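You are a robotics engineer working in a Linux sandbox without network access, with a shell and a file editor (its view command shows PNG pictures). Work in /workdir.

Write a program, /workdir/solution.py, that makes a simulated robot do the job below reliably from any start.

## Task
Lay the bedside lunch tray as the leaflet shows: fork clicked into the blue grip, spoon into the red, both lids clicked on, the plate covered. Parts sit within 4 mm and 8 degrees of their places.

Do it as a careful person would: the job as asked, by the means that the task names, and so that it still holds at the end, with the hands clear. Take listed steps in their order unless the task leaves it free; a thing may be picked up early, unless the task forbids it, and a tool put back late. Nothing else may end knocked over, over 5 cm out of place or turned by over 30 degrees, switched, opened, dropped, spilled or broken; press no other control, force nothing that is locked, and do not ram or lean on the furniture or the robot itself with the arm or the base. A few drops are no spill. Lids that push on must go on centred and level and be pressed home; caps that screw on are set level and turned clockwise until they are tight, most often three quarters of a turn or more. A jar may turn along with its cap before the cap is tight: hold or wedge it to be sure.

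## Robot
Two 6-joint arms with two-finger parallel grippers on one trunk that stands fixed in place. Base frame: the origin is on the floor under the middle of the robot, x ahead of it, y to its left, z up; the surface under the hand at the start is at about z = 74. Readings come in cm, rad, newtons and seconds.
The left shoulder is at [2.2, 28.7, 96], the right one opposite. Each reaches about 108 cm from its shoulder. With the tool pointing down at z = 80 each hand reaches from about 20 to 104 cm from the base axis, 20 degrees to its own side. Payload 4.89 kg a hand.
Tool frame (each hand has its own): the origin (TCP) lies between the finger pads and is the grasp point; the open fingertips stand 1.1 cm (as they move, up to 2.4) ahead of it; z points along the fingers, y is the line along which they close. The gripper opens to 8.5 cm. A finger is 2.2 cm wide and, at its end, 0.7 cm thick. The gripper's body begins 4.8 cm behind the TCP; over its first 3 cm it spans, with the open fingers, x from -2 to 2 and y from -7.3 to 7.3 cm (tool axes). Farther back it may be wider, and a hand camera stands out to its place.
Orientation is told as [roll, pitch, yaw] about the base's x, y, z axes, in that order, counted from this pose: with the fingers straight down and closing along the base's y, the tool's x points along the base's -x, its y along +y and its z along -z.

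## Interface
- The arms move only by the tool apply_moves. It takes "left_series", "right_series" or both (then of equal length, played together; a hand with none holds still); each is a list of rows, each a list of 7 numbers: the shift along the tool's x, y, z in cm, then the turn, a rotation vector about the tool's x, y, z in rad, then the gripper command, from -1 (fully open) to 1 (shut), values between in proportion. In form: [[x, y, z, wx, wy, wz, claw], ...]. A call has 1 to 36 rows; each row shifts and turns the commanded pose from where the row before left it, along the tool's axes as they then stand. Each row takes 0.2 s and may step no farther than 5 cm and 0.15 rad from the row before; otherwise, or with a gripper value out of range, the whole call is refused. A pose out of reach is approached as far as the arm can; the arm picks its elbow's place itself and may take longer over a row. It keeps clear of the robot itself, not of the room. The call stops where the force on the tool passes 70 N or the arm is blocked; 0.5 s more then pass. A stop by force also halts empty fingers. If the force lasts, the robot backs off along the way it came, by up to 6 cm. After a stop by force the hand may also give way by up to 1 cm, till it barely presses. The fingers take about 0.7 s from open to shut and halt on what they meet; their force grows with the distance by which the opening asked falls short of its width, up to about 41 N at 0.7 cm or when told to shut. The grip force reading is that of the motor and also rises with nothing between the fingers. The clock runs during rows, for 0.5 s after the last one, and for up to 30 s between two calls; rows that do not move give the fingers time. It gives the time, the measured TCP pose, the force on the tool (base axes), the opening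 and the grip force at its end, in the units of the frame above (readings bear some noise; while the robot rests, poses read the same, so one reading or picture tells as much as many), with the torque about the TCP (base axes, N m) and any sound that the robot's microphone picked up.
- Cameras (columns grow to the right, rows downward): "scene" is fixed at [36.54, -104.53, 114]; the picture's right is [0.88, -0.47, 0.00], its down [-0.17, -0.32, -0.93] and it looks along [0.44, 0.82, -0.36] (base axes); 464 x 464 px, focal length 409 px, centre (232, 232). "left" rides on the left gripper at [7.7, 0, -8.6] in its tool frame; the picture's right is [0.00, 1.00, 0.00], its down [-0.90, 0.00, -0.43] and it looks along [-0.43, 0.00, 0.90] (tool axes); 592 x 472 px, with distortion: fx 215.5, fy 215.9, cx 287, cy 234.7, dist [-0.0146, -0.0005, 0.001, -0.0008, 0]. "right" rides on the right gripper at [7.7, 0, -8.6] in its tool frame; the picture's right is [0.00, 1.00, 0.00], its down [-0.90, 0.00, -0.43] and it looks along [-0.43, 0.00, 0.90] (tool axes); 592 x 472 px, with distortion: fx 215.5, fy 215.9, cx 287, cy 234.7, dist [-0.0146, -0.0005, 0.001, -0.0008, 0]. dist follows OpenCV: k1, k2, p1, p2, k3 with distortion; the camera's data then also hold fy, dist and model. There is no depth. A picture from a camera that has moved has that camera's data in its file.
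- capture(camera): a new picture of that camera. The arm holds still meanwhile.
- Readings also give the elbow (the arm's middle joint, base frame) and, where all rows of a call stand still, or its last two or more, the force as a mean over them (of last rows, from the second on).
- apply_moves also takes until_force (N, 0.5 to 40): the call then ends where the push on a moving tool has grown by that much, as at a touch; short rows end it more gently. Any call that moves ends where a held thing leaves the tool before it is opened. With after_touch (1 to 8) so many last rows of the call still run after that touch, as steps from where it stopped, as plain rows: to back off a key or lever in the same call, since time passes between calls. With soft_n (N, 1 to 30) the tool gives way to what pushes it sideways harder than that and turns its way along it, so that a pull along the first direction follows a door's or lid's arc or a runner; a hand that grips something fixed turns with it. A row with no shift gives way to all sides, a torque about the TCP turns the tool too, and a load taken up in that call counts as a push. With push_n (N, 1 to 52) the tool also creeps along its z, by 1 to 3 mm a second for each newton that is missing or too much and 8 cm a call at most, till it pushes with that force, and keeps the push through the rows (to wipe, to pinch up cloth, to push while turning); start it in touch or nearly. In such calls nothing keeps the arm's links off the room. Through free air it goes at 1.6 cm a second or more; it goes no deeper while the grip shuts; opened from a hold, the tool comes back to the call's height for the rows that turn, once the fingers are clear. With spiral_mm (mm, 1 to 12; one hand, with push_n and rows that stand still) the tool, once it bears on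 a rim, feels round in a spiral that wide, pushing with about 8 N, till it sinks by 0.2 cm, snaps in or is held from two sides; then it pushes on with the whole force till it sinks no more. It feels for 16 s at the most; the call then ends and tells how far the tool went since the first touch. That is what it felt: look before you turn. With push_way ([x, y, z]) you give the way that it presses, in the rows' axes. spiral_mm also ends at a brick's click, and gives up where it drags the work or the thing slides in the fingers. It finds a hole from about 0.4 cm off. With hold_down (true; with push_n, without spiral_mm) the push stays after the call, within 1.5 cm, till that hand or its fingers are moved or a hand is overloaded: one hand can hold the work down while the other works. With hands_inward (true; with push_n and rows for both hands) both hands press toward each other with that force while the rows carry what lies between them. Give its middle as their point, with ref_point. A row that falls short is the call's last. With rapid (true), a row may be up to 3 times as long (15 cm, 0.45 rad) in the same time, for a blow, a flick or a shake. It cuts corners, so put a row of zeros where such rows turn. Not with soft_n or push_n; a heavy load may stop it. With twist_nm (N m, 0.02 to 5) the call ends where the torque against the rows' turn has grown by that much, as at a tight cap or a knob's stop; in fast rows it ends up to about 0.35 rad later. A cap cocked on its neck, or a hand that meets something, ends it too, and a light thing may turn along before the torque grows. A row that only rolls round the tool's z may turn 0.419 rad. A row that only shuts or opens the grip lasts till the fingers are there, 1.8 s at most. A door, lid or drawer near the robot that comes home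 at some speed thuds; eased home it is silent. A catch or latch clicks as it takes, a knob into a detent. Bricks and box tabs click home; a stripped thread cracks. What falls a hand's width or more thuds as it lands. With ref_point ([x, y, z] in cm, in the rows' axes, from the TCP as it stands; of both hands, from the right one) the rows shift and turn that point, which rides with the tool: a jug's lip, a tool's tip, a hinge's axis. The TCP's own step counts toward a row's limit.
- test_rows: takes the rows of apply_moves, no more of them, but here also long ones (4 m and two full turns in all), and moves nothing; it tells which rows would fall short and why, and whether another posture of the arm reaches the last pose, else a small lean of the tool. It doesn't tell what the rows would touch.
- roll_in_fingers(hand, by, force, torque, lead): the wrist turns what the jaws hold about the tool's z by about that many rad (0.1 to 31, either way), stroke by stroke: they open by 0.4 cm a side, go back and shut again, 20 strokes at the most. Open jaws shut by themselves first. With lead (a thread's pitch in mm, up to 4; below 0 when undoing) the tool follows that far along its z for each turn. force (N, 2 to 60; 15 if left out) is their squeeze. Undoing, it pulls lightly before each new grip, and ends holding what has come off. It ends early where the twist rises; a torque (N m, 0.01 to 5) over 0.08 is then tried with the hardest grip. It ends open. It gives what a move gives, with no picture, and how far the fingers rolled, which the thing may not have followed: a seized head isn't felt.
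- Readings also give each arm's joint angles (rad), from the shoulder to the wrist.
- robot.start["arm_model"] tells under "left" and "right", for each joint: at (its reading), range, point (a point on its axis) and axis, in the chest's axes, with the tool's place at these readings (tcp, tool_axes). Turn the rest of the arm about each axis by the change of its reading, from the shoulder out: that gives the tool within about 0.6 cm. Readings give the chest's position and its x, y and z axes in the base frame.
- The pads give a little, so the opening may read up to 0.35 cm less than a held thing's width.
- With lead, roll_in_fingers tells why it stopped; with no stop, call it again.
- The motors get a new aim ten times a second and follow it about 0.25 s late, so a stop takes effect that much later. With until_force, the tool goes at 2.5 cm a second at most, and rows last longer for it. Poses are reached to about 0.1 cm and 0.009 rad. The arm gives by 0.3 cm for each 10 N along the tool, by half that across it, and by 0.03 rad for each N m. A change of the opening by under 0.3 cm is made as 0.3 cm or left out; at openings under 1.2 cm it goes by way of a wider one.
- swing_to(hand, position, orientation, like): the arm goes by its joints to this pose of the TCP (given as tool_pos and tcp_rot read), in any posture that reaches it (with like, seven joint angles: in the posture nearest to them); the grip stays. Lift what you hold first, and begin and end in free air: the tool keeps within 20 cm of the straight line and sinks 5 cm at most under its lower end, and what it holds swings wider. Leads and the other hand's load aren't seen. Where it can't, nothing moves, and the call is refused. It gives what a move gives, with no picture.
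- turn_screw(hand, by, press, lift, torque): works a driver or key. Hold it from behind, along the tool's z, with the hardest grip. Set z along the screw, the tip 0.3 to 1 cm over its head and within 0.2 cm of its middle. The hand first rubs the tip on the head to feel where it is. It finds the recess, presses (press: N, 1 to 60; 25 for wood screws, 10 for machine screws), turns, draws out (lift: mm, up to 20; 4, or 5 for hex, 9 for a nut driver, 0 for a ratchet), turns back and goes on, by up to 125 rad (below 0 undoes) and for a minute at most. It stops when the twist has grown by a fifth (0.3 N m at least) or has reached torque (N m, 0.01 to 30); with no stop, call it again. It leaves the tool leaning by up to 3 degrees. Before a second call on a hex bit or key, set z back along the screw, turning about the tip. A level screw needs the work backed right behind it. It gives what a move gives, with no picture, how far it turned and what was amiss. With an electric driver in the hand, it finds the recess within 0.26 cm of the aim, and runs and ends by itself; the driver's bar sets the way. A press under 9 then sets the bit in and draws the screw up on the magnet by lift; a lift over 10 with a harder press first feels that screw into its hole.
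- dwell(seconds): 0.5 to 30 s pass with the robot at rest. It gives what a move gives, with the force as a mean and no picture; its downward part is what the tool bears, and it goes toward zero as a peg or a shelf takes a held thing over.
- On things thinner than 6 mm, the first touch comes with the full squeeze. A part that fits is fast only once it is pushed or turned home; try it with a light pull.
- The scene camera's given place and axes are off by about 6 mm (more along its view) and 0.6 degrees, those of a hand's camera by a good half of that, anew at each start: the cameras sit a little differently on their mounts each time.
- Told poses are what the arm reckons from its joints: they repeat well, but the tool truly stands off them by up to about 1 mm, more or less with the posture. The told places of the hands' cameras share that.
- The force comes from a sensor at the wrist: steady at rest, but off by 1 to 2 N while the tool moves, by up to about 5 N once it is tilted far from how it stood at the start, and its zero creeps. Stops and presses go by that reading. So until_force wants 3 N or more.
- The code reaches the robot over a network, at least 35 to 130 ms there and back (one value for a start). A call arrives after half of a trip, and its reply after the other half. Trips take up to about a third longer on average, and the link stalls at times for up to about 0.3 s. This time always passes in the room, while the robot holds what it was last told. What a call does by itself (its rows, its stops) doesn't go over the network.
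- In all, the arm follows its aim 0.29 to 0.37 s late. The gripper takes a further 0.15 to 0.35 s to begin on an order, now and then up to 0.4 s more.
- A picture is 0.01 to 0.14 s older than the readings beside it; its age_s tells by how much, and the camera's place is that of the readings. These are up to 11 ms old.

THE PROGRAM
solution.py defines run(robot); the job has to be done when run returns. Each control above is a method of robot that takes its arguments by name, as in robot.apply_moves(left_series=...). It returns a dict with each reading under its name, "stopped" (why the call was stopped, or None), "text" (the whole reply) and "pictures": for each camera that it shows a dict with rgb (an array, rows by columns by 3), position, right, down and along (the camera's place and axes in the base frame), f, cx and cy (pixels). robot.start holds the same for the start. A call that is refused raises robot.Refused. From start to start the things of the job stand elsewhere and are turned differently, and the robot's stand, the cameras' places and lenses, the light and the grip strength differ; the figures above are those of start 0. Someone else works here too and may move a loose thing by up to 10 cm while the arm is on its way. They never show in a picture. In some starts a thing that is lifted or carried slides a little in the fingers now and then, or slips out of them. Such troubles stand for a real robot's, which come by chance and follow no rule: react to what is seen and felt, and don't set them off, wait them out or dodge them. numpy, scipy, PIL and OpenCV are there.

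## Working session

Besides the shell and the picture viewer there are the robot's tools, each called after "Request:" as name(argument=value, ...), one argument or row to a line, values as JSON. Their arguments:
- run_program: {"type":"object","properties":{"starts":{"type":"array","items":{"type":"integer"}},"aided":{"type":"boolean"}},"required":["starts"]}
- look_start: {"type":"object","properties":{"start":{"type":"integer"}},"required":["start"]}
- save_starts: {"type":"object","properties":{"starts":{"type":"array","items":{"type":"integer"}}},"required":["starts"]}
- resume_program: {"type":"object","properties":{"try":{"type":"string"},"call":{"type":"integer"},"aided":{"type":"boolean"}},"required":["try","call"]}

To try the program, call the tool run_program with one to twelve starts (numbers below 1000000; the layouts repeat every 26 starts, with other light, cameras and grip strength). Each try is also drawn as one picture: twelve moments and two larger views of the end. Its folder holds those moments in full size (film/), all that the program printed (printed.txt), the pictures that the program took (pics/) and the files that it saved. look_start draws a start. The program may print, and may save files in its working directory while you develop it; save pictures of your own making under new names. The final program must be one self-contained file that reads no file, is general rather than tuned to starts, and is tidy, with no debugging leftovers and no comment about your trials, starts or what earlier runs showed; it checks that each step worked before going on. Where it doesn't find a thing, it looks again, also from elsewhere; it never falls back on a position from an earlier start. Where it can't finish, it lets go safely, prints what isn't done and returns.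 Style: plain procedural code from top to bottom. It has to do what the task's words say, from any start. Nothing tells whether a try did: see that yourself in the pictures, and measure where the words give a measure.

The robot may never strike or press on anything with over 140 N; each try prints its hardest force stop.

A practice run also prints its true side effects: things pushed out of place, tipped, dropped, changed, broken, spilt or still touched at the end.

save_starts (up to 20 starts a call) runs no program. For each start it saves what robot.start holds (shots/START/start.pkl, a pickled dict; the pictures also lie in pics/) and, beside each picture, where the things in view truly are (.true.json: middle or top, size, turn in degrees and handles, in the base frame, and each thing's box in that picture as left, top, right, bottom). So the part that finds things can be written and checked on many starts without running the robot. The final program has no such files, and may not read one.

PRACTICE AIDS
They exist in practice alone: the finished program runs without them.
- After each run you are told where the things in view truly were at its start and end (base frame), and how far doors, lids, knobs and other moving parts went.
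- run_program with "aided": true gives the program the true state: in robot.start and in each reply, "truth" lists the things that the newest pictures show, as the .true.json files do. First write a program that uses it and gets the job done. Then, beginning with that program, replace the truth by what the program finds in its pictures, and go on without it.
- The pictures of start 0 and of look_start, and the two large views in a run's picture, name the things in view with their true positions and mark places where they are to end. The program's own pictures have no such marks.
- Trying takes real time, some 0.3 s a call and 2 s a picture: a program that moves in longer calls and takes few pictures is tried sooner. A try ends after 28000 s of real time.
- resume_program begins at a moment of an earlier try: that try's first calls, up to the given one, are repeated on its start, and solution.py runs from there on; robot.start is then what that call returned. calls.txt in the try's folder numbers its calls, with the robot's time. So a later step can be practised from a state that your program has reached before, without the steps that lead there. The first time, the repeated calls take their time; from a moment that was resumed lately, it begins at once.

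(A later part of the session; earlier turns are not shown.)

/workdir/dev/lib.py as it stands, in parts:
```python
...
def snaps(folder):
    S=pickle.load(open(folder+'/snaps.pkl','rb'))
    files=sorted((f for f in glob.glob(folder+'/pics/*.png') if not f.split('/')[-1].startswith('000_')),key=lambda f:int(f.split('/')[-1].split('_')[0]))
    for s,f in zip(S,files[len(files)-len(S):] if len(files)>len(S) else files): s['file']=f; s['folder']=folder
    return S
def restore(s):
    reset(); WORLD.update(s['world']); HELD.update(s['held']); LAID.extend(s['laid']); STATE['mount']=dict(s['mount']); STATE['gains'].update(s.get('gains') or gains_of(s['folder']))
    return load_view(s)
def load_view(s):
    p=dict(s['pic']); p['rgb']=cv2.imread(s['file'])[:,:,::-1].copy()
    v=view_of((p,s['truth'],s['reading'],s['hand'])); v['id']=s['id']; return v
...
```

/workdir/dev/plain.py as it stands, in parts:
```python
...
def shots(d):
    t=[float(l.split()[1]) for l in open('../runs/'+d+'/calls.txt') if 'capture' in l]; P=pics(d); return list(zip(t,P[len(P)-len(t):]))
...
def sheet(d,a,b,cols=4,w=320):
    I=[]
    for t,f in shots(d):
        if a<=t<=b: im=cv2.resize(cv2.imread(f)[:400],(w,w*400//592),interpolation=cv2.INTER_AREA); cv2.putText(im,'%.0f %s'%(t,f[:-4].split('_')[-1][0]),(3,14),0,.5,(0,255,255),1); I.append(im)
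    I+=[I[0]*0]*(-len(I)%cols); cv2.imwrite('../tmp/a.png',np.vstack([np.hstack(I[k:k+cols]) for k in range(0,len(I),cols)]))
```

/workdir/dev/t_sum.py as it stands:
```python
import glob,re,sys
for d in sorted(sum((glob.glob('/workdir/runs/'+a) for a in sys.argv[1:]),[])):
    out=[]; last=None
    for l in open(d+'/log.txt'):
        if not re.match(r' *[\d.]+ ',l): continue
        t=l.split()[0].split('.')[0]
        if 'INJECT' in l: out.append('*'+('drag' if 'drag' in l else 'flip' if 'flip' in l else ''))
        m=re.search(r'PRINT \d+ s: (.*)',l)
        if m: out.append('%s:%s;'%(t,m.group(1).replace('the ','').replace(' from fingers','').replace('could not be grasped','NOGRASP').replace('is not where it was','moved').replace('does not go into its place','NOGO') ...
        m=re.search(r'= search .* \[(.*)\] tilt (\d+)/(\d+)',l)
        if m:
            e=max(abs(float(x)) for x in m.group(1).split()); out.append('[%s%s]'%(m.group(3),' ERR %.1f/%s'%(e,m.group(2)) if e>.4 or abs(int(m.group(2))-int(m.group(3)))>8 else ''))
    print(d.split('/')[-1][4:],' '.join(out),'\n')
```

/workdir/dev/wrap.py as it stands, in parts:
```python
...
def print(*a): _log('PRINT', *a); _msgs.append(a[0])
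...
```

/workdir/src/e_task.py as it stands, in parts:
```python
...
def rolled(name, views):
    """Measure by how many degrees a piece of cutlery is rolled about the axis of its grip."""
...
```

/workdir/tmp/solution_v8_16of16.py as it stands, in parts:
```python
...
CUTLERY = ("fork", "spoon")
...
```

```bash
cd /workdir/dev; tail -25 ../runs/027_start155/printed.txt | cut -c1-200; python t_sum.py '027_start155' | cut -c1-400; python - <<'EOF'
exec(open('lib.py').read())
L=[s for s in snaps('../runs/027_start155') if 'level_cutlery' in s['tag']]
print(len(L)); print([ (round(s['STATE']['reading']['t']) if 'STATE' in s else list(s.keys())) for s in L][:20])
EOF
```

```text
0 problems; the tray is laid cpu 139
start155  

28
[['id', 'hand', 'tag', 'line', 'pic', 'truth', 'reading', 'world', 'held', 'laid', 'mount', 'claw', 'gains', 'origin', 'file', 'folder'], ['id', 'hand', 'tag', 'line', 'pic', 'truth', 'reading', 'world', 'held', 'laid', 'mount', 'claw', 'gains', 'origin', 'file', 'folder'], ['id', 'hand', 'tag', 'line', 'pic', 'truth', 'reading', 'world', 'held', 'laid', 'mount', 'claw', 'gains', 'origin', 'file', 'folder'], ['id', 'hand', 'tag', 'line', 'pic', 'truth', 'reading', 'world', 'held', 'laid', 'mount', 'claw', 'gains', 'origin', 'file', 'folder'], ['id', 'hand', 'tag', 'line', 'pic', 'truth', 'reading', 'world', 'held', 'laid', 'mount', 'claw', 'gains', 'origin', 'file', 'folder'], ['id', 'hand', 'tag', 'line', 'pic', 'truth', 'reading', 'world', 'held', 'laid', 'mount', 'claw', 'gains', 'origin', 'file', 'folder'], ['id', 'hand', 'tag', 'line', 'pic', 'truth', 'reading', 'world', 'held', 'laid', 'mount', 'claw', 'gains', 'origin', 'file', 'folder'], ['id', 'hand', 'tag', 'line', 'pic', 'truth', 'reading', 'world', 'held', 'laid', 'mount', 'claw', 'gains',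 'origin', 'file', 'folder'], ['id', 'hand', 'tag', 'line', 'pic', 'truth', 'reading', 'world', 'held', 'laid', 'mount', 'claw', 'gains', 'origin', 'file', 'folder'], ['id', 'hand', 'tag', 'line', 'pic', 'truth', 'reading', 'world', 'held', 'laid', 'mount', 'claw', 'gains', 'origin', 'file', 'folder'], ['id', 'hand', 'tag', 'line', 'pic', 'truth', 'reading', 'world', 'held', 'laid', 'mount', 'claw', 'gains', 'origin', 'file', 'folder'], ['id', 'hand', 'tag', 'line', 'pic', 'truth', 'reading', 'world', 'held', 'laid', 'mount', 'claw', 'gains', 'origin', 'file', 'folder'], ['id', 'hand', 'tag', 'line', 'pic', 'truth', 'reading', 'world', 'held', 'laid', 'mount', 'claw', 'gains', 'origin', 'file', 'folder'], ['id', 'hand', 'tag', 'line', 'pic', 'truth', 'reading', 'world', 'held', 'laid', 'mount', 'claw', 'gains', 'origin', 'file', 'folder'], ['id', 'hand', 'tag', 'line', 'pic', 'truth', 'reading', 'world', 'held', 'laid', 'mount', 'claw', 'gains', 'origin', 'file', 'folder'], ['id', 'hand', 'tag', 'line', 'pic', 'truth', 'reading', 'world', 'held', 'laid', 'mount', 'claw', 'gains', 'origin', 'file', 'folder'], ['id', 'hand', 'tag', 'line', 'pic', 'truth', 'reading', 'world', 'held', 'laid', 'mount', 'claw', 'gains', 'origin', 'file', 'folder'], ['id', 'hand', 'tag', 'line', 'pic', 'truth', 'reading', 'world', 'held', 'laid', 'mount', 'claw', 'gains', 'origin', 'file', 'folder'], ['id', 'hand', 'tag', 'line', 'pic', 'truth', 'reading', 'world', 'held', 'laid', 'mount', 'claw', 'gains', 'origin', 'file', 'folder'], ['id', 'hand', 'tag', 'line', 'pic', 'truth', 'reading', 'world', 'held', 'laid', 'mount', 'claw', 'gains', 'origin', 'file', 'folder']]
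```

```bash
cd /workdir/dev; python - <<'EOF'
exec(open('lib.py').read())
L=[s for s in snaps('../runs/027_start155') if 'level_cutlery' in s['tag']]
for k in range(0,len(L),4):
    s=L[k+3]; restore(s); V=[load_view(x) for x in L[k:k+4]]
    tr=[t for t in s['truth'] if 'fork' in t['name'] or 'spoon' in t['name']]
    print(round(s['reading']['t']), [round(rolled(n,V),1) for n in CUTLERY], [{a:b for a,b in t.items() if a not in('box',)} for t in tr][:1])
EOF
```

```text
387 [np.float64(7.4), np.float64(-5.3)] [{'name': 'short fork', 'centre': [68.3, -11.9, 76.7], 'size': [2.5, 0.7, 13.8], 'yaw': 90.0, 'tilt': 90, 'foot_top_z': [76.2, 77.2]}]
437 [np.float64(6.9), np.float64(-5.0)] [{'name': 'short fork', 'centre': [68.4, -11.9, 76.7], 'size': [2.5, 0.7, 13.8], 'yaw': 90.0, 'tilt': 90, 'foot_top_z': [76.2, 77.2]}]
481 [np.float64(6.9), np.float64(-5.3)] [{'name': 'short fork', 'centre': [68.4, -11.9, 76.7], 'size': [2.5, 0.7, 13.8], 'yaw': 90.0, 'tilt': 90, 'foot_top_z': [76.2, 77.2]}]
527 [np.float64(5.8), np.float64(-5.5)] [{'name': 'short fork', 'centre': [68.5, -11.9, 76.7], 'size': [2.5, 0.7, 13.8], 'yaw': 90.0, 'tilt': 90, 'foot_top_z': [76.3, 77.2]}]
574 [np.float64(6.2), np.float64(3.1)] [{'name': 'short fork', 'centre': [68.5, -11.8, 76.7], 'size': [2.5, 0.7, 13.8], 'yaw': 90.0, 'tilt': 90, 'foot_top_z': [76.2, 77.2]}]
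622 [np.float64(0.2), np.float64(2.8)] [{'name': 'short fork', 'centre': [68.5, -11.7, 76.8], 'size': [2.5, 0.7, 13.8], 'yaw': 90.0, 'tilt': 90, 'foot_top_z': [76.4, 77.1]}]
669 [np.float64(0.9), np.float64(-5.6)] [{'name': 'short fork', 'centre': [68.5, -11.7, 76.8], 'size': [2.5, 0.7, 13.8], 'yaw': 90.0, 'tilt': 90, 'foot_top_z': [76.4, 77.1]}]
```

Request:
run_program(
  starts=[1016,1017,1018,1019,1020,1021,1022,1023],
)

```text
start 1016: the program ran to its end; ended at 2656 s after 1476 calls; force stops 0; side effects: none; picture: runs/031_start1016/film.png
truly, at the start (base frame, cm): bedside tray middle [74.7, 3.5, 75.5], turned 91.0 degrees; lipped plate middle [63.9, 39.2, 75.6], turned -127.0 degrees; pea soup bowl middle [96.8, -11.1, 76.3], turned 84.0 degrees; two-handled holder middle [76.5, -25.0, 76.5], turned -86.0 degrees; peach dessert pot middle [76.9, -37.7, 76.2], turned 40.0 degrees; tablet cup middle [93.8, 2.4, 75.5], turned 91.0 degrees; plate cover middle [92.2, 40.4, 76.8], turned 140.0 degrees; feeding beaker middle [86.4, -22.1, 78.6], turned -84.0 degrees; diet card middle [96.0, 12.5, 77.3], turned -111.0 degrees; weighted grip middle [63.1, 58.2, 79.0], turned -19.0 degrees; weighted grip middle [82.7, 58.0, 79.0], turned -85.0 degrees; short fork middle [63.3, -38.2, 75.8], turned 0.0 degrees; short spoon middle [68.3, -37.9, 75.5], turned 0.0 degrees; soup bowl lid middle [90.9, -32.1, 75.5], turned 177.0 degrees; spout lid middle [65.5, -23.4, 75.7], turned -82.0 degrees; cutlery rest middle [65.8, -37.4, 74.7], turned -90.0 degrees
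truly, at the end (base frame, cm): bedside tray middle [74.8, 3.6, 75.5], turned 91.0 degrees; lipped plate middle [78.9, -7.0, 76.3], turned 93.0 degrees; pea soup bowl middle [82.7, 18.2, 77.1], turned 85.0 degrees; two-handled holder middle [66.9, 15.9, 77.2], turned -89.0 degrees; peach dessert pot middle [65.0, 4.6, 76.9], turned 39.0 degrees; tablet cup middle [65.1, -2.8, 76.2], turned 142.0 degrees; plate cover middle [78.9, -6.9, 79.9], turned 137.0 degrees; feeding beaker middle [66.9, 15.8, 79.7], turned -84.0 degrees; diet card middle [64.9, -11.1, 77.2], turned -89.0 degrees; weighted grip middle [82.8, 5.5, 76.6], turned -90.0 degrees; weighted grip middle [82.8, 10.2, 76.6], turned -89.0 degrees; short fork middle [75.9, 5.4, 76.7], turned -89.0 degrees; short spoon middle [68.2, -32.3, 75.6], turned 12.0 degrees; soup bowl lid middle [82.7, 18.2, 80.2], turned 178.0 degrees; spout lid middle [66.9, 15.8, 85.0], turned 92.0 degrees; cutlery rest middle [65.9, -37.5, 74.7], turned -90.0 degrees
181 s: the red grip fell from the fingers
493 s: the spoon does not go into its grip
701 s: the spoon does not go into its grip
907 s: the spoon does not go into its grip
1122 s: the spoon does not go into its grip
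1326 s: the spoon does not go into its grip
1532 s: the spoon does not go into its grip
1748 s: the spoon does not go into its grip
1861 s: the spoon fell from the fingers
1941 s: the pot fell from the fingers
not done: spoon

start 1017: the program ran to its end; ended at 1046 s after 579 calls; force stops 0; side effects: none; picture: runs/031_start1017/film.png
truly, at the start (base frame, cm): bedside tray middle [72.0, -9.6, 75.5], turned -94.0 degrees; lipped plate middle [68.9, 25.4, 75.6], turned 88.0 degrees; pea soup bowl middle [106.0, -41.1, 76.3], turned 47.0 degrees; two-handled holder middle [73.1, -54.2, 76.5], turned 163.0 degrees; peach dessert pot middle [92.6, -22.6, 76.2], turned 108.0 degrees; tablet cup middle [92.5, -13.1, 75.5], turned 70.0 degrees; plate cover middle [94.4, 25.8, 76.8], turned -61.0 degrees; feeding beaker middle [84.8, -62.7, 78.6], turned 69.0 degrees; diet card middle [99.1, -3.4, 77.3], turned -78.0 degrees; weighted grip middle [73.0, 45.6, 79.0], turned 6.0 degrees; weighted grip middle [80.6, 46.6, 79.0], turned -173.0 degrees; short fork middle [61.5, -39.6, 75.8], turned -16.0 degrees; short spoon middle [66.4, -40.7, 75.5], turned -16.0 degrees; soup bowl lid middle [90.2, -45.0, 75.5], turned 27.0 degrees; spout lid middle [77.8, -38.4, 75.7], turned -33.0 degrees; cutlery rest middle [64.1, -39.6, 74.7], turned -106.0 degrees
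truly, at the end (base frame, cm): bedside tray middle [72.0, -9.6, 75.5], turned -94.0 degrees; lipped plate middle [68.7, 1.3, 76.3], turned -93.0 degrees; pea soup bowl middle [63.1, -23.7, 77.1], turned 46.0 degrees; two-handled holder middle [79.0, -22.6, 77.2], turned 86.0 degrees; peach dessert pot middle [81.8, -11.4, 76.9], turned 105.0 degrees; tablet cup middle [82.2, -4.0, 76.2], turned 97.0 degrees; plate cover middle [68.7, 1.2, 79.9], turned -65.0 degrees; feeding beaker middle [79.1, -22.6, 79.7], turned 67.0 degrees; diet card middle [82.9, 4.2, 77.2], turned -94.0 degrees; weighted grip middle [63.8, -10.8, 76.6], turned -94.0 degrees; weighted grip middle [63.5, -15.8, 76.6], turned 86.0 degrees; short fork middle [70.7, -11.3, 76.7], turned 87.0 degrees; short spoon middle [70.1, -16.2, 76.5], turned 86.0 degrees; soup bowl lid middle [63.1, -23.7, 80.2], turned 23.0 degrees; spout lid middle [79.1, -22.6, 85.0], turned -92.0 degrees; cutlery rest middle [64.1, -39.6, 74.7], turned -106.0 degrees
the tray is laid

start 1018: the program ran to its end; ended at 954 s after 528 calls; force stops 0; side effects: none; picture: runs/031_start1018/film.png
truly, at the start (base frame, cm): bedside tray middle [68.9, -9.8, 75.5], turned -89.0 degrees; lipped plate middle [62.9, 25.5, 75.6], turned -178.0 degrees; pea soup bowl middle [82.5, -38.9, 76.3], turned 11.0 degrees; two-handled holder middle [73.0, -60.8, 76.5], turned -28.0 degrees; peach dessert pot middle [89.7, -5.6, 76.2], turned -9.0 degrees; tablet cup middle [92.9, -23.0, 75.5], turned 144.0 degrees; plate cover middle [84.4, 21.9, 76.8], turned -89.0 degrees; feeding beaker middle [83.0, -50.9, 78.6], turned -8.0 degrees; diet card middle [89.8, 6.8, 77.3], turned -107.0 degrees;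 weighted grip middle [53.9, 13.5, 79.0], turned -177.0 degrees; weighted grip middle [83.8, 36.4, 79.0], turned -33.0 degrees; short fork middle [55.3, -53.4, 75.8], turned 3.0 degrees; short spoon middle [60.3, -52.9, 75.5], turned 3.0 degrees; soup bowl lid middle [104.1, -43.5, 75.5], turned -136.0 degrees; spout lid middle [67.9, -44.7, 75.7], turned 66.0 degrees; cutlery rest middle [57.8, -52.6, 74.7], turned -87.0 degrees
truly, at the end (base frame, cm): bedside tray middle [68.9, -9.8, 75.5], turned -89.0 degrees; lipped plate middle [64.6, 0.7, 76.3], turned -90.0 degrees; pea soup bowl middle [61.3, -24.6, 77.1], turned 14.0 degrees; two-handled holder middle [77.0, -22.2, 77.2], turned -89.0 degrees; peach dessert pot middle [78.8, -10.8, 76.9], turned -6.0 degrees; tablet cup middle [78.7, -3.4, 76.2], turned -174.0 degrees; plate cover middle [64.7, 0.7, 79.9], turned -88.0 degrees; feeding beaker middle [77.0, -22.1, 79.7], turned -6.0 degrees; diet card middle [78.6, 5.0, 77.2], turned -89.0 degrees; weighted grip middle [60.9, -11.7, 76.6], turned 90.0 degrees; weighted grip middle [61.0, -16.6, 76.6], turned 92.0 degrees; short fork middle [67.8, -11.6, 76.7], turned 91.0 degrees; short spoon middle [67.6, -16.5, 76.5], turned 91.0 degrees; soup bowl lid middle [61.3, -24.6, 80.2], turned -135.0 degrees; spout lid middle [77.0, -22.1, 85.0], turned -92.0 degrees; cutlery rest middle [57.8, -52.6, 74.7], turned -87.0 degrees
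the tray is laid

start 1019: the program ran to its end; ended at 1126 s after 591 calls; force stops 0; side effects: none; picture: runs/031_start1019/film.png
truly, at the start (base frame, cm): bedside tray middle [79.5, -10.0, 75.5], turned -90.0 degrees; lipped plate middle [72.6, 24.3, 75.6], turned -81.0 degrees; pea soup bowl middle [94.8, -36.5, 76.3], turned -9.0 degrees; two-handled holder middle [81.4, -39.7, 76.5], turned -84.0 degrees; peach dessert pot middle [99.0, -11.7, 76.2], turned -83.0 degrees; tablet cup middle [86.3, 16.2, 75.5], turned -80.0 degrees; plate cover middle [95.1, 32.0, 76.8], turned -9.0 degrees; feeding beaker middle [102.6, -50.9, 78.6], turned 154.0 degrees; diet card middle [100.0, 11.3, 77.3], turned -93.0 degrees; weighted grip middle [75.4, 38.2, 79.0], turned -52.0 degrees; weighted grip middle [65.5, 41.0, 79.0], turned 132.0 degrees; short fork middle [67.7, -52.9, 75.8], turned -23.0 degrees; short spoon middle [72.5, -54.5, 75.5], turned -23.0 degrees; soup bowl lid middle [92.3, -48.9, 75.5], turned -80.0 degrees; spout lid middle [67.8, -37.6, 75.7], turned -90.0 degrees; cutlery rest middle [70.3, -53.1, 74.7], turned -113.0 degrees
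truly, at the end (base frame, cm): bedside tray middle [79.5, -10.0, 75.5], turned -90.0 degrees; lipped plate middle [75.5, 0.5, 76.3], turned -91.0 degrees; pea soup bowl middle [71.6, -24.7, 77.1], turned -9.0 degrees; two-handled holder middle [87.3, -22.4, 77.2], turned -89.0 degrees; peach dessert pot middle [89.4, -11.2, 76.9], turned -81.0 degrees; tablet cup middle [89.4, -3.8, 76.2], turned -80.0 degrees; plate cover middle [75.6, 0.6, 79.9], turned -9.0 degrees; feeding beaker middle [87.2, -22.4, 79.7], turned 154.0 degrees; diet card middle [89.5, 4.5, 77.2], turned -90.0 degrees; weighted grip middle [71.4, -11.8, 76.6], turned -90.0 degrees; weighted grip middle [71.4, -16.5, 76.6], turned 90.0 degrees; short fork middle [78.3, -11.8, 76.7], turned 90.0 degrees; short spoon middle [78.0, -16.5, 76.5], turned 90.0 degrees; soup bowl lid middle [71.6, -24.7, 80.2], turned -80.0 degrees; spout lid middle [87.2, -22.4, 85.0], turned -87.0 degrees; cutlery rest middle [70.3, -53.1, 74.7], turned -113.0 degrees
206 s: no hand can take the red grip to its place
330 s: no hand can take the red grip to its place
the tray is laid

start 1020: the program ran to its end; ended at 971 s after 551 calls; force stops 0; side effects: none; picture: runs/031_start1020/film.png
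truly, at the start (base frame, cm): bedside tray middle [72.8, -5.3, 75.5], turned -89.0 degrees; lipped plate middle [67.1, 29.0, 75.6], turned -167.0 degrees; pea soup bowl middle [95.8, -30.5, 76.3], turned -57.0 degrees; two-handled holder middle [75.3, -35.7, 76.5], turned -84.0 degrees; peach dessert pot middle [94.1, -7.5, 76.2], turned 121.0 degrees; tablet cup middle [92.5, -16.0, 75.5], turned 65.0 degrees; plate cover middle [91.2, 27.0, 76.8], turned -100.0 degrees; feeding beaker middle [102.7, -42.5, 78.6], turned 68.0 degrees; diet card middle [98.2, 2.5, 77.3], turned -89.0 degrees; weighted grip middle [68.2, 47.5, 79.0], turned -54.0 degrees; weighted grip middle [73.7, 43.1, 79.0], turned -3.0 degrees; short fork middle [60.4, -46.0, 75.8], turned -18.0 degrees; short spoon middle [65.2, -47.3, 75.5], turned -18.0 degrees; soup bowl lid middle [86.3, -46.6, 75.5], turned -105.0 degrees; spout lid middle [62.4, -31.8, 75.7], turned 179.0 degrees; cutlery rest middle [63.0, -46.1, 74.7], turned -108.0 degrees
truly, at the end (base frame, cm): bedside tray middle [72.8, -5.3, 75.5], turned -89.0 degrees; lipped plate middle [68.7, 5.2, 76.3], turned -89.0 degrees; pea soup bowl middle [65.1, -20.1, 77.1], turned -56.0 degrees; two-handled holder middle [80.8, -17.5, 77.2], turned -89.0 degrees; peach dessert pot middle [82.7, -6.3, 76.9], turned 123.0 degrees; tablet cup middle [82.5, 1.2, 76.2], turned 106.0 degrees; plate cover middle [68.6, 5.2, 79.9], turned -101.0 degrees; feeding beaker middle [80.8, -17.4, 79.7], turned 69.0 degrees; diet card middle [82.5, 9.5, 77.2], turned -89.0 degrees; weighted grip middle [64.8, -7.2, 76.6], turned -89.0 degrees; weighted grip middle [64.8, -12.0, 76.6], turned -89.0 degrees; short fork middle [71.7, -7.1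, 76.7], turned 91.0 degrees; short spoon middle [71.4, -11.9, 76.5], turned 91.0 degrees; soup bowl lid middle [65.1, -20.1, 80.2], turned -105.0 degrees; spout lid middle [80.8, -17.4, 85.0], turned -88.0 degrees; cutlery rest middle [63.0, -46.1, 74.7], turned -108.0 degrees
the tray is laid

start 1021: the program ran to its end; ended at 977 s after 516 calls; force stops 0; side effects: none; picture: runs/031_start1021/film.png
truly, at the start (base frame, cm): bedside tray middle [69.3, -16.1, 75.5], turned -89.0 degrees; lipped plate middle [59.0, 15.1, 75.6], turned 98.0 degrees; pea soup bowl middle [97.7, -47.2, 76.3], turned 61.0 degrees; two-handled holder middle [71.8, -44.8, 76.5], turned -93.0 degrees; peach dessert pot middle [80.4, -42.1, 76.2], turned -170.0 degrees; tablet cup middle [92.4, -11.9, 75.5], turned 158.0 degrees; plate cover middle [89.4, 18.7, 76.8], turned -84.0 degrees; feeding beaker middle [77.5, -60.4, 78.6], turned -162.0 degrees; diet card middle [88.5, -2.3, 77.3], turned -68.0 degrees; weighted grip middle [71.7, 39.9, 79.0], turned 123.0 degrees; weighted grip middle [80.2, 34.5, 79.0], turned -138.0 degrees; short fork middle [56.8, -58.2, 75.8], turned -9.0 degrees; short spoon middle [61.8, -58.7, 75.5], turned -9.0 degrees; soup bowl lid middle [95.7, -60.7, 75.5], turned 26.0 degrees; spout lid middle [63.5, -42.8, 75.7], turned -102.0 degrees; cutlery rest middle [59.4, -57.8, 74.7], turned -99.0 degrees
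truly, at the end (base frame, cm): bedside tray middle [69.3, -16.1, 75.5], turned -89.0 degrees; lipped plate middle [65.3, -5.5, 76.3], turned -89.0 degrees; pea soup bowl middle [61.5, -30.9, 77.1], turned 62.0 degrees; two-handled holder middle [77.3, -28.6, 77.2], turned -89.0 degrees; peach dessert pot middle [79.1, -17.1, 76.9], turned -168.0 degrees; tablet cup middle [79.1, -9.8, 76.2], turned 109.0 degrees; plate cover middle [65.2, -5.7, 79.9], turned -84.0 degrees; feeding beaker middle [77.4, -28.5, 79.7], turned -162.0 degrees; diet card middle [79.2, -1.6, 77.2], turned -89.0 degrees; weighted grip middle [61.3, -18.0, 76.6], turned 90.0 degrees; weighted grip middle [61.3, -22.7, 76.6], turned 90.0 degrees; short fork middle [68.2, -18.0, 76.7], turned 90.0 degrees; short spoon middle [67.9, -22.6, 76.5], turned 91.0 degrees; soup bowl lid middle [61.5, -30.9, 80.2], turned 27.0 degrees; spout lid middle [77.4, -28.5, 85.0], turned -86.0 degrees; cutlery rest middle [59.4, -57.9, 74.7], turned -99.0 degrees
489 s: the card fell from the fingers
the tray is laid

start 1022: the program ran to its end; ended at 952 s after 521 calls; force stops 0; side effects: none; picture: runs/031_start1022/film.png
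truly, at the start (base frame, cm): bedside tray middle [68.8, -10.2, 75.5], turned -92.0 degrees; lipped plate middle [61.6, 22.6, 75.6], turned -92.0 degrees; pea soup bowl middle [94.4, -38.4, 76.3], turned -30.0 degrees; two-handled holder middle [79.6, -44.3, 76.5], turned 112.0 degrees; peach dessert pot middle [90.1, -19.7, 76.2], turned 89.0 degrees; tablet cup middle [93.1, -4.7, 75.5], turned -50.0 degrees; plate cover middle [90.7, 28.4, 76.8], turned 129.0 degrees; feeding beaker middle [68.7, -54.7, 78.6], turned -33.0 degrees; diet card middle [88.3, 9.4, 77.3], turned -74.0 degrees; weighted grip middle [57.2, 35.9, 79.0], turned -113.0 degrees; weighted grip middle [72.5, 42.2, 79.0], turned 162.0 degrees; short fork middle [54.7, -48.3, 75.8], turned -2.0 degrees; short spoon middle [59.7, -48.2, 75.5], turned -2.0 degrees; soup bowl lid middle [95.5, -55.3, 75.5], turned 50.0 degrees; spout lid middle [64.5, -36.0, 75.7], turned -88.0 degrees; cutlery rest middle [57.2, -47.6, 74.7], turned -92.0 degrees
truly, at the end (base frame, cm): bedside tray middle [68.8, -10.2, 75.5], turned -92.0 degrees; lipped plate middle [65.2, 0.5, 76.3], turned -92.0 degrees; pea soup bowl middle [60.4, -24.5, 77.1], turned -25.0 degrees; two-handled holder middle [76.2, -22.9, 77.2], turned 88.0 degrees; peach dessert pot middle [78.7, -11.7, 76.9], turned 88.0 degrees; tablet cup middle [78.9, -4.3, 76.2], turned -12.0 degrees; plate cover middle [65.2, 0.4, 79.9], turned 126.0 degrees; feeding beaker middle [76.3, -22.8, 79.7], turned -35.0 degrees; diet card middle [79.3, 3.9, 77.2], turned -92.0 degrees; weighted grip middle [60.7, -11.8, 76.6], turned -92.0 degrees; weighted grip middle [60.5, -16.5, 76.6], turned 88.0 degrees; short fork middle [67.6, -12.0,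 76.7], turned 88.0 degrees; short spoon middle [67.1, -16.8, 76.5], turned 88.0 degrees; soup bowl lid middle [60.4, -24.5, 80.2], turned 48.0 degrees; spout lid middle [76.3, -22.8, 85.0], turned -88.0 degrees; cutlery rest middle [57.3, -47.6, 74.7], turned -92.0 degrees
593 s: the bowl fell from the fingers
the tray is laid

start 1023: the program ran to its end; ended at 942 s after 516 calls; force stops 0; side effects: none; picture: runs/031_start1023/film.png
truly, at the start (base frame, cm): bedside tray middle [65.2, -0.6, 75.5], turned -89.0 degrees; lipped plate middle [56.1, 35.2, 75.6], turned 12.0 degrees; pea soup bowl middle [77.9, -26.9, 76.3], turned -91.0 degrees; two-handled holder middle [87.2, -47.3, 76.5], turned -47.0 degrees; peach dessert pot middle [92.5, -21.9, 76.2], turned -68.0 degrees; tablet cup middle [55.2, -27.2, 75.5], turned 107.0 degrees; plate cover middle [82.4, 40.7, 76.8], turned -167.0 degrees; feeding beaker middle [91.1, -31.4, 78.6], turned 34.0 degrees; diet card middle [86.0, 4.9, 77.3], turned -110.0 degrees; weighted grip middle [53.5, 52.1, 79.0], turned 31.0 degrees; weighted grip middle [64.6, 49.2, 79.0], turned -155.0 degrees; short fork middle [56.2, -42.2, 75.8], turned 7.0 degrees; short spoon middle [61.1, -41.4, 75.5], turned 7.0 degrees; soup bowl lid middle [73.2, -41.4, 75.5], turned -163.0 degrees; spout lid middle [45.2, -19.9, 75.7], turned 69.0 degrees; cutlery rest middle [58.6, -41.2, 74.7], turned -83.0 degrees
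truly, at the end (base frame, cm): bedside tray middle [65.2, -0.6, 75.5], turned -89.0 degrees; lipped plate middle [61.1, 9.7, 76.3], turned -90.0 degrees; pea soup bowl middle [57.5, -15.4, 77.1], turned -90.0 degrees; two-handled holder middle [73.3, -13.0, 77.2], turned -89.0 degrees; peach dessert pot middle [75.1, -1.7, 76.9], turned -84.0 degrees; tablet cup middle [74.9, 5.7, 76.2], turned 108.0 degrees; plate cover middle [61.2, 9.8, 79.9], turned -167.0 degrees; feeding beaker middle [73.3, -12.9, 79.7], turned 33.0 degrees; diet card middle [75.0, 14.0, 77.2], turned -89.0 degrees; weighted grip middle [57.1, -2.6, 76.6], turned 91.0 degrees; weighted grip middle [57.2, -7.4, 76.6], turned -89.0 degrees; short fork middle [64.0, -2.5, 76.7], turned 91.0 degrees; short spoon middle [63.8, -7.3, 76.5], turned 91.0 degrees; soup bowl lid middle [57.5, -15.4, 80.2], turned -162.0 degrees; spout lid middle [73.3, -12.9, 85.0], turned -92.0 degrees; cutlery rest middle [58.6, -41.2, 74.7], turned -83.0 degrees
723 s: the beaker is not where it was
the tray is laid
```

```bash
cd /workdir/dev; python - <<'EOF'
exec(open('plain.py').read())
print([(round(t),f[:-4].split('_')[-1][0]) for t,f in shots('031_start1016') if 130<t<520])
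sheet('031_start1016',150,290,cols=5,w=296)
EOF
```

```text
[(130, 'l'), (138, 'l'), (148, 'l'), (158, 'l'), (163, 'l'), (164, 'l'), (174, 'l'), (190, 'l'), (193, 'l'), (198, 'l'), (202, 'l'), (207, 'l'), (210, 'l'), (216, 'l'), (223, 'l'), (227, 'l'), (229, 'l'), (233, 'l'), (235, 'l'), (238, 'l'), (241, 'l'), (246, 'l'), (254, 'l'), (264, 'l'), (272, 'l'), (276, 'l'), (282, 'l'), (289, 'l'), (299, 'l'), (307, 'r'), (313, 'r'), (316, 'r'), (326, 'r'), (346, 'r'), (369, 'r'), (383, 'r'), (387, 'r'), (388, 'r'), (394, 'r'), (413, 'r'), (420, 'r'), (426, 'r'), (433, 'r'), (439, 'r'), (445, 'r'), (451, 'r'), (456, 'r'), (462, 'r'), (468, 'r'), (475, 'r'), (479, 'r'), (484, 'r'), (489, 'r')]
```

View /workdir/tmp/a.png

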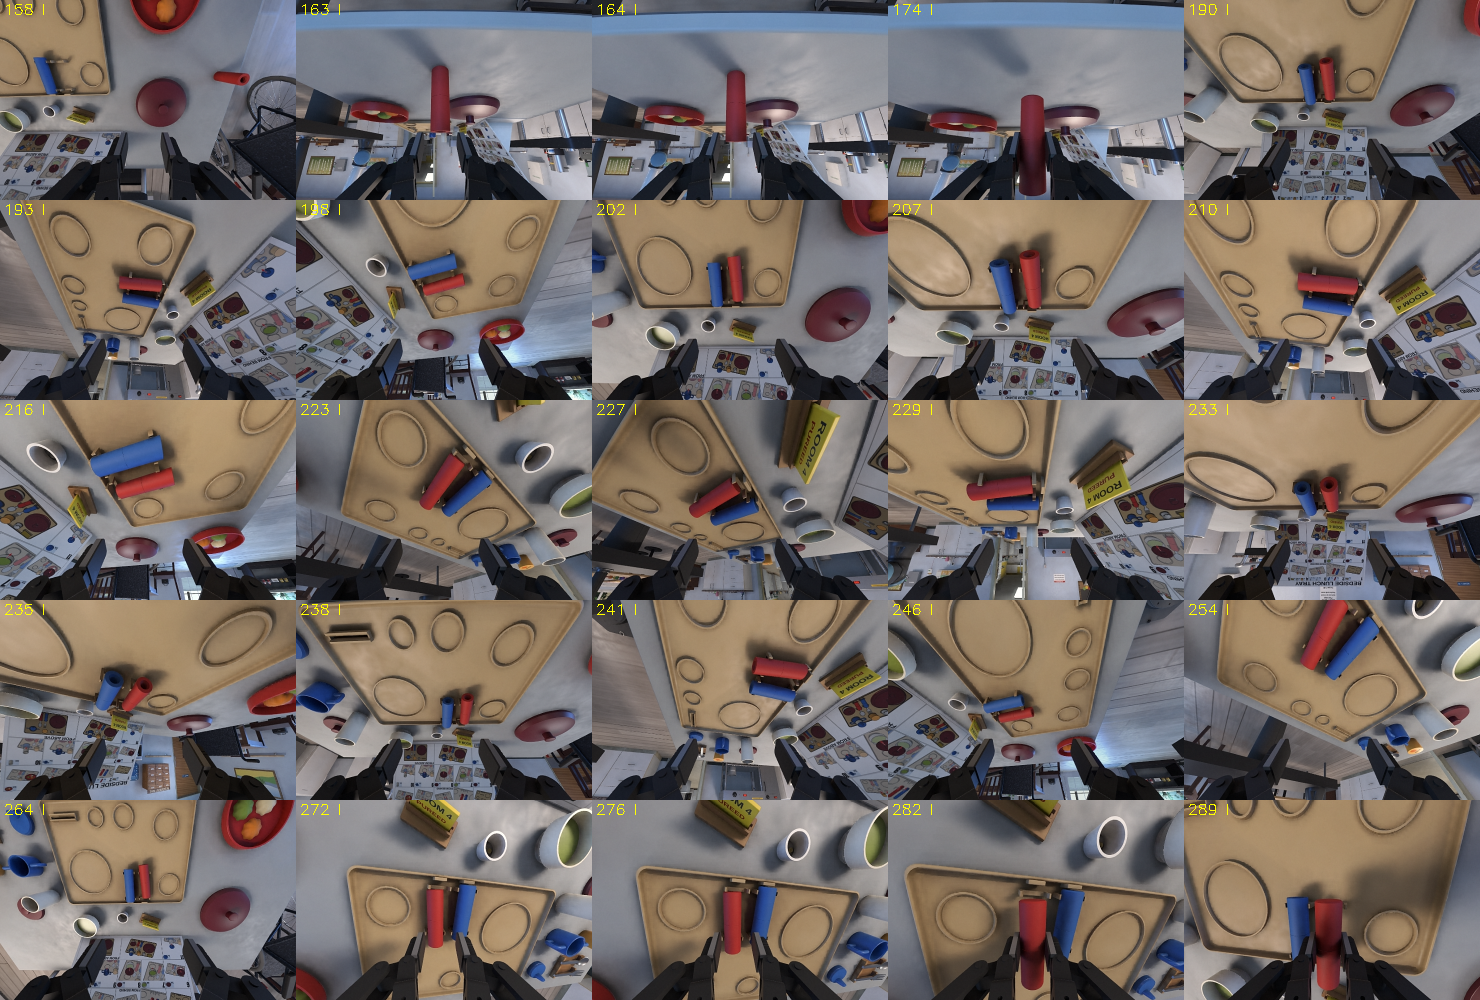

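```bash
cd /workdir/dev; python - <<'EOF'
exec(open('plain.py').read())
sheet('031_start1016',340,452,cols=4,w=400)
EOF
sed -n 1,3p ../runs/031_start1016/calls.txt; awk '$2>405 && $2<450' ../runs/031_start1016/calls.txt | cut -c1-200
```

```text
1 2.5 s apply_moves
2 4.4 s apply_moves
3 4.5 s capture
188 408.3 s apply_moves
189 409.9 s apply_moves
190 411.7 s apply_moves
191 413.3 s apply_moves
192 413.4 s capture
193 415.6 s apply_moves
194 416.7 s apply_moves
195 418.4 s apply_moves
196 420.0 s apply_moves
197 420.1 s capture
198 421.4 s apply_moves
199 422.4 s apply_moves
200 423.5 s apply_moves
201 425.0 s apply_moves
202 426.4 s apply_moves
203 426.5 s capture
204 427.9 s apply_moves
205 429.0 s apply_moves
206 430.0 s apply_moves
207 431.5 s apply_moves
208 432.9 s apply_moves
209 433.0 s capture
210 434.4 s apply_moves
211 435.5 s apply_moves
212 436.5 s apply_moves
213 437.9 s apply_moves
214 439.4 s apply_moves
215 439.4 s capture
216 440.8 s apply_moves
217 441.8 s apply_moves
218 443.3 s apply_moves
219 444.7 s apply_moves
220 444.8 s capture
221 446.1 s apply_moves
222 447.3 s apply_moves
223 448.3 s apply_moves
224 449.7 s apply_moves
```

View /workdir/tmp/a.png

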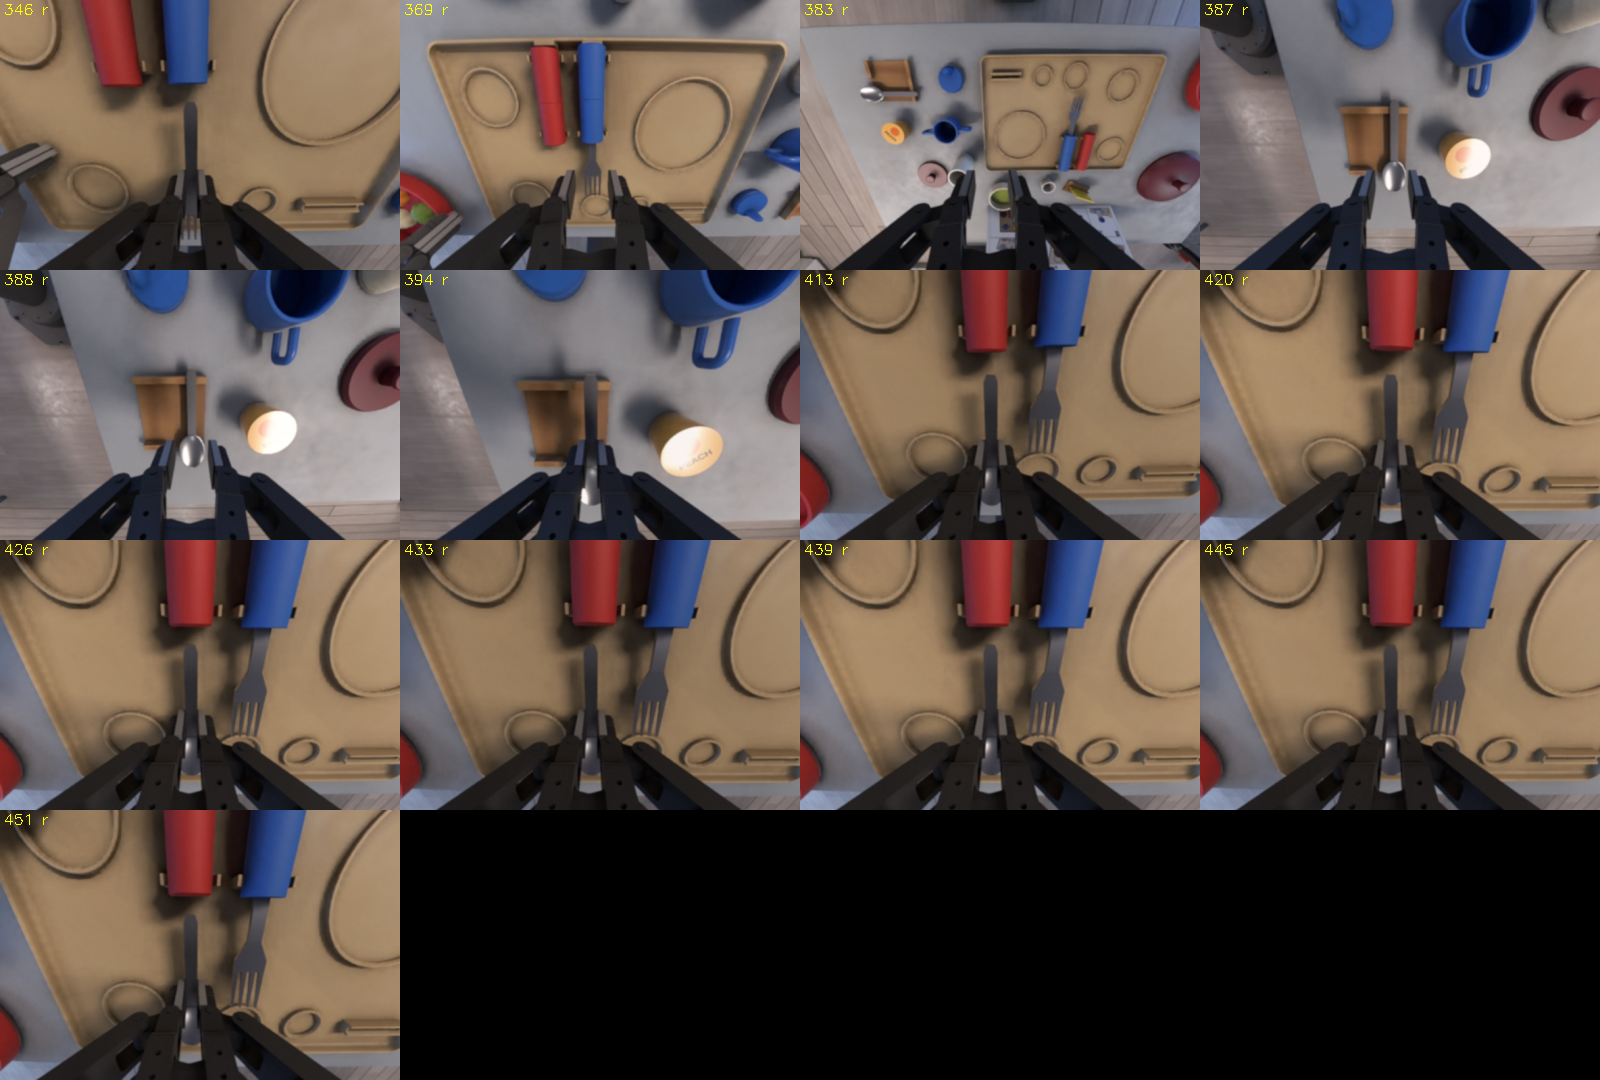

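```bash
cd /workdir/dev; python - <<'EOF'
exec(open('plain.py').read())
S=shots('031_start1016')
print([(round(t),f[:-4].split('_')[-1][0]) for t,f in S if 490<t<640])
I=[]
for t,f in S:
    if round(t) in (207,233,235,299) : I.append(cv2.imread(f))
J=[cv2.imread(f) for t,f in S[-4:]]
cv2.imwrite('../tmp/a.png',cv2.resize(np.vstack([np.hstack(I),np.hstack(J)]),None,fx=.7,fy=.7,interpolation=cv2.INTER_AREA))
EOF
sed -n '/^def right_way_round/,/^def twirls/p' ../src/e_task.py; sed -n '/^def find_set_out/,/^def right_way_round/p' ../src/e_task.py
```

```text
[(522, 'r'), (525, 'r'), (530, 'r'), (534, 'r'), (542, 'r'), (546, 'r'), (551, 'r'), (555, 'r'), (565, 'l'), (568, 'l'), (574, 'l'), (581, 'l'), (590, 'r'), (596, 'r'), (599, 'r'), (606, 'r'), (627, 'r'), (635, 'r')]
def right_way_round(name, views, frame):
    """Turn a pose end for end if the part's dark mark shows at the other end."""
    mark, swap = MARKS[name]
    votes = []
    for way in (frame, frame @ swap):
        points, shades = place(way, mark), []
        for view in views if name == "card" else look_against(way @ pose(z=10)):
            sight = (inv(way) @ camera_of(view))[:3, 3] - mark.mean(0)
            pixels = project(view, points)
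            if ((abs(sight[1]) if name == "card" else sight[2]) > 0.4 * norm(sight)
                    and (lookup(screen(view, name), pixels) < points[:, 2]).all()):
                dark, light = np.percentile(lookup(view["tone"][..., 0], pixels), (8, 85)) + 10
                shades.append(np.log(light / dark))
        votes.append(np.mean(shades or [0.3]))
    return frame if votes[0] >= votes[1] else frame @ swap


def loosely(name):
    """How far a rough pose may be off if nothing is known of how the thing lies."""
    return (0.4, 0.8, 0.4, 0.12, 0.05, 0.08) if name in CUTLERY else (0.6, 0.6, 0.6, 0.15, 0.15, 0.15)


def find_fallen(name, views, last):
    """Search round a part's last known pose, however it lies there; a near fit counts for more."""
    x, y = place(last, np.concatenate(SOLIDS[name])).mean(0)[:2]
    frames = [pose(x, y, TABLE + z) @ way for z in (0.1, 0.8, 1.6, 2.6, 4.0) for way in postures(name)]
    near = best([find(name, views, frames, 5, 0.45, loosely(name), 12),
                 find(name, views, [last], 3, 0.5, loosely(name))])
    far = near if near[1] > 0.65 else find(name, views, frames, 13, 0.6, loosely(name), 20)
    return far if far[1] > 1.12 * near[1] else near


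def search(name):
    """Find a part that is not where it was: near that place, however it lies, or else anywhere."""
    last = WORLD.pop(name, None)
    frame, grade, views = None, 0.0, []
    if last is not None:
        x, y = middle(name, last)[:2]
        views = look_round((x, y, TABLE + 2), 28)
        frame, grade = find_fallen(name, views, last)
    if grade < SURE:
        views, far = [], overview()
        frame, grade = best([(frame, grade)] + [
            find(name, far, [pose(79, y, TABLE + z) @ way for way in postures(name)], 37, 0.7, loosely(name))
            for y in (-35, 35) for z in (0, FOOT.get(name, FLOOR))])
    if grade > LOST:
        WORLD[name] = frame
        views += look_round(middle(name, frame), 20)
        ways = [frame, frame @ pose(z=2 * middle(name)[2], roll=180)][:2 if frame[2, 2] < -0.5 else 1]
        frames = [way @ pose(yaw=yaw) for way in ways for yaw in twirls(name)]
        frame, grade = find(name, views, frames, 1.5, 0.3, loosely(name))
    if grade < FOUND:
        WORLD.pop(name, None)
        raise RuntimeError("the %s is not found" % name)
    if name in MARKS and abs(frame[2, 2]) < 0.8:
        WORLD[name] = frame
        frame = right_way_round(name, views, frame)
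    note(name, pose(*frame[:3, 3], heading(frame)) if frame[2, 2] > np.cos(np.radians(3)) else frame)


def twirls(name):
def find_set_out(name, views):
    """Search the whole table for a thing that stands as it was set out; give its pose and the grade."""
    turns, z = TURNS.get(name, (0,)), TABLE + FOOT.get(name, 0)
    if name == "leaflet":
        return find(name, views, [pose(102, 0, z, yaw) for yaw in turns], 30, 1.0)
    if name in CUTLERY and "rest" in WORLD:
        return find(name, views, [WORLD["rest"] @ pose(z=FOOT[name], yaw=yaw) for yaw in range(-12, 13, 4)], 4, 0.3)
    return best(find(name, views, [pose(79, y, z, yaw) for yaw in turns], 37, 0.7) for y in (-35, 35))


def survey():
    """Find the tray and every loose thing, and calibrate both cameras on the tray."""
    views = []
    WORLD.clear()
    for stations in (OVERVIEW, SECOND_LOOK):
        views += overview(stations)
        balance(views, block((48, 95), (-30, 22), (TABLE, TABLE)), 0.5)
        tray, grade = calibrate(views, find_tray(views))
        if grade > FOUND:
            note("tray", tray)
            balance(views, place(tray, block((-17, 17), (-11, 11), (FLOOR, FLOOR))), 1.0)
            for name in [name for name in LOOSE if name not in WORLD]:
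                frame, grade = find_set_out(name, views)
                if grade > FOUND:
                    note(name, frame)
            if WORLD.keys() >= set(LOOSE):
                break
    if "tray" not in WORLD:
        raise RuntimeError("the tray is not found")
    close = [view for hand in ("right", "left") for view in
             look_at(hand, WORLD["tray"][:3, 3], 24, ((-60, -20), (0, -5), (110, -5), (-130, -10)))]
    for _ in range(2):
        note("tray", calibrate(views + close, WORLD["tray"])[0])
    for name in [name for name in LOOSE if name in WORLD]:
        frame = WORLD["tray"] @ inv(tray) @ WORLD[name]
        note(name, fit(name, views, frame, resting(name, frame), windows=WIDE)[0])


def right_way_round(name, views, frame):
```

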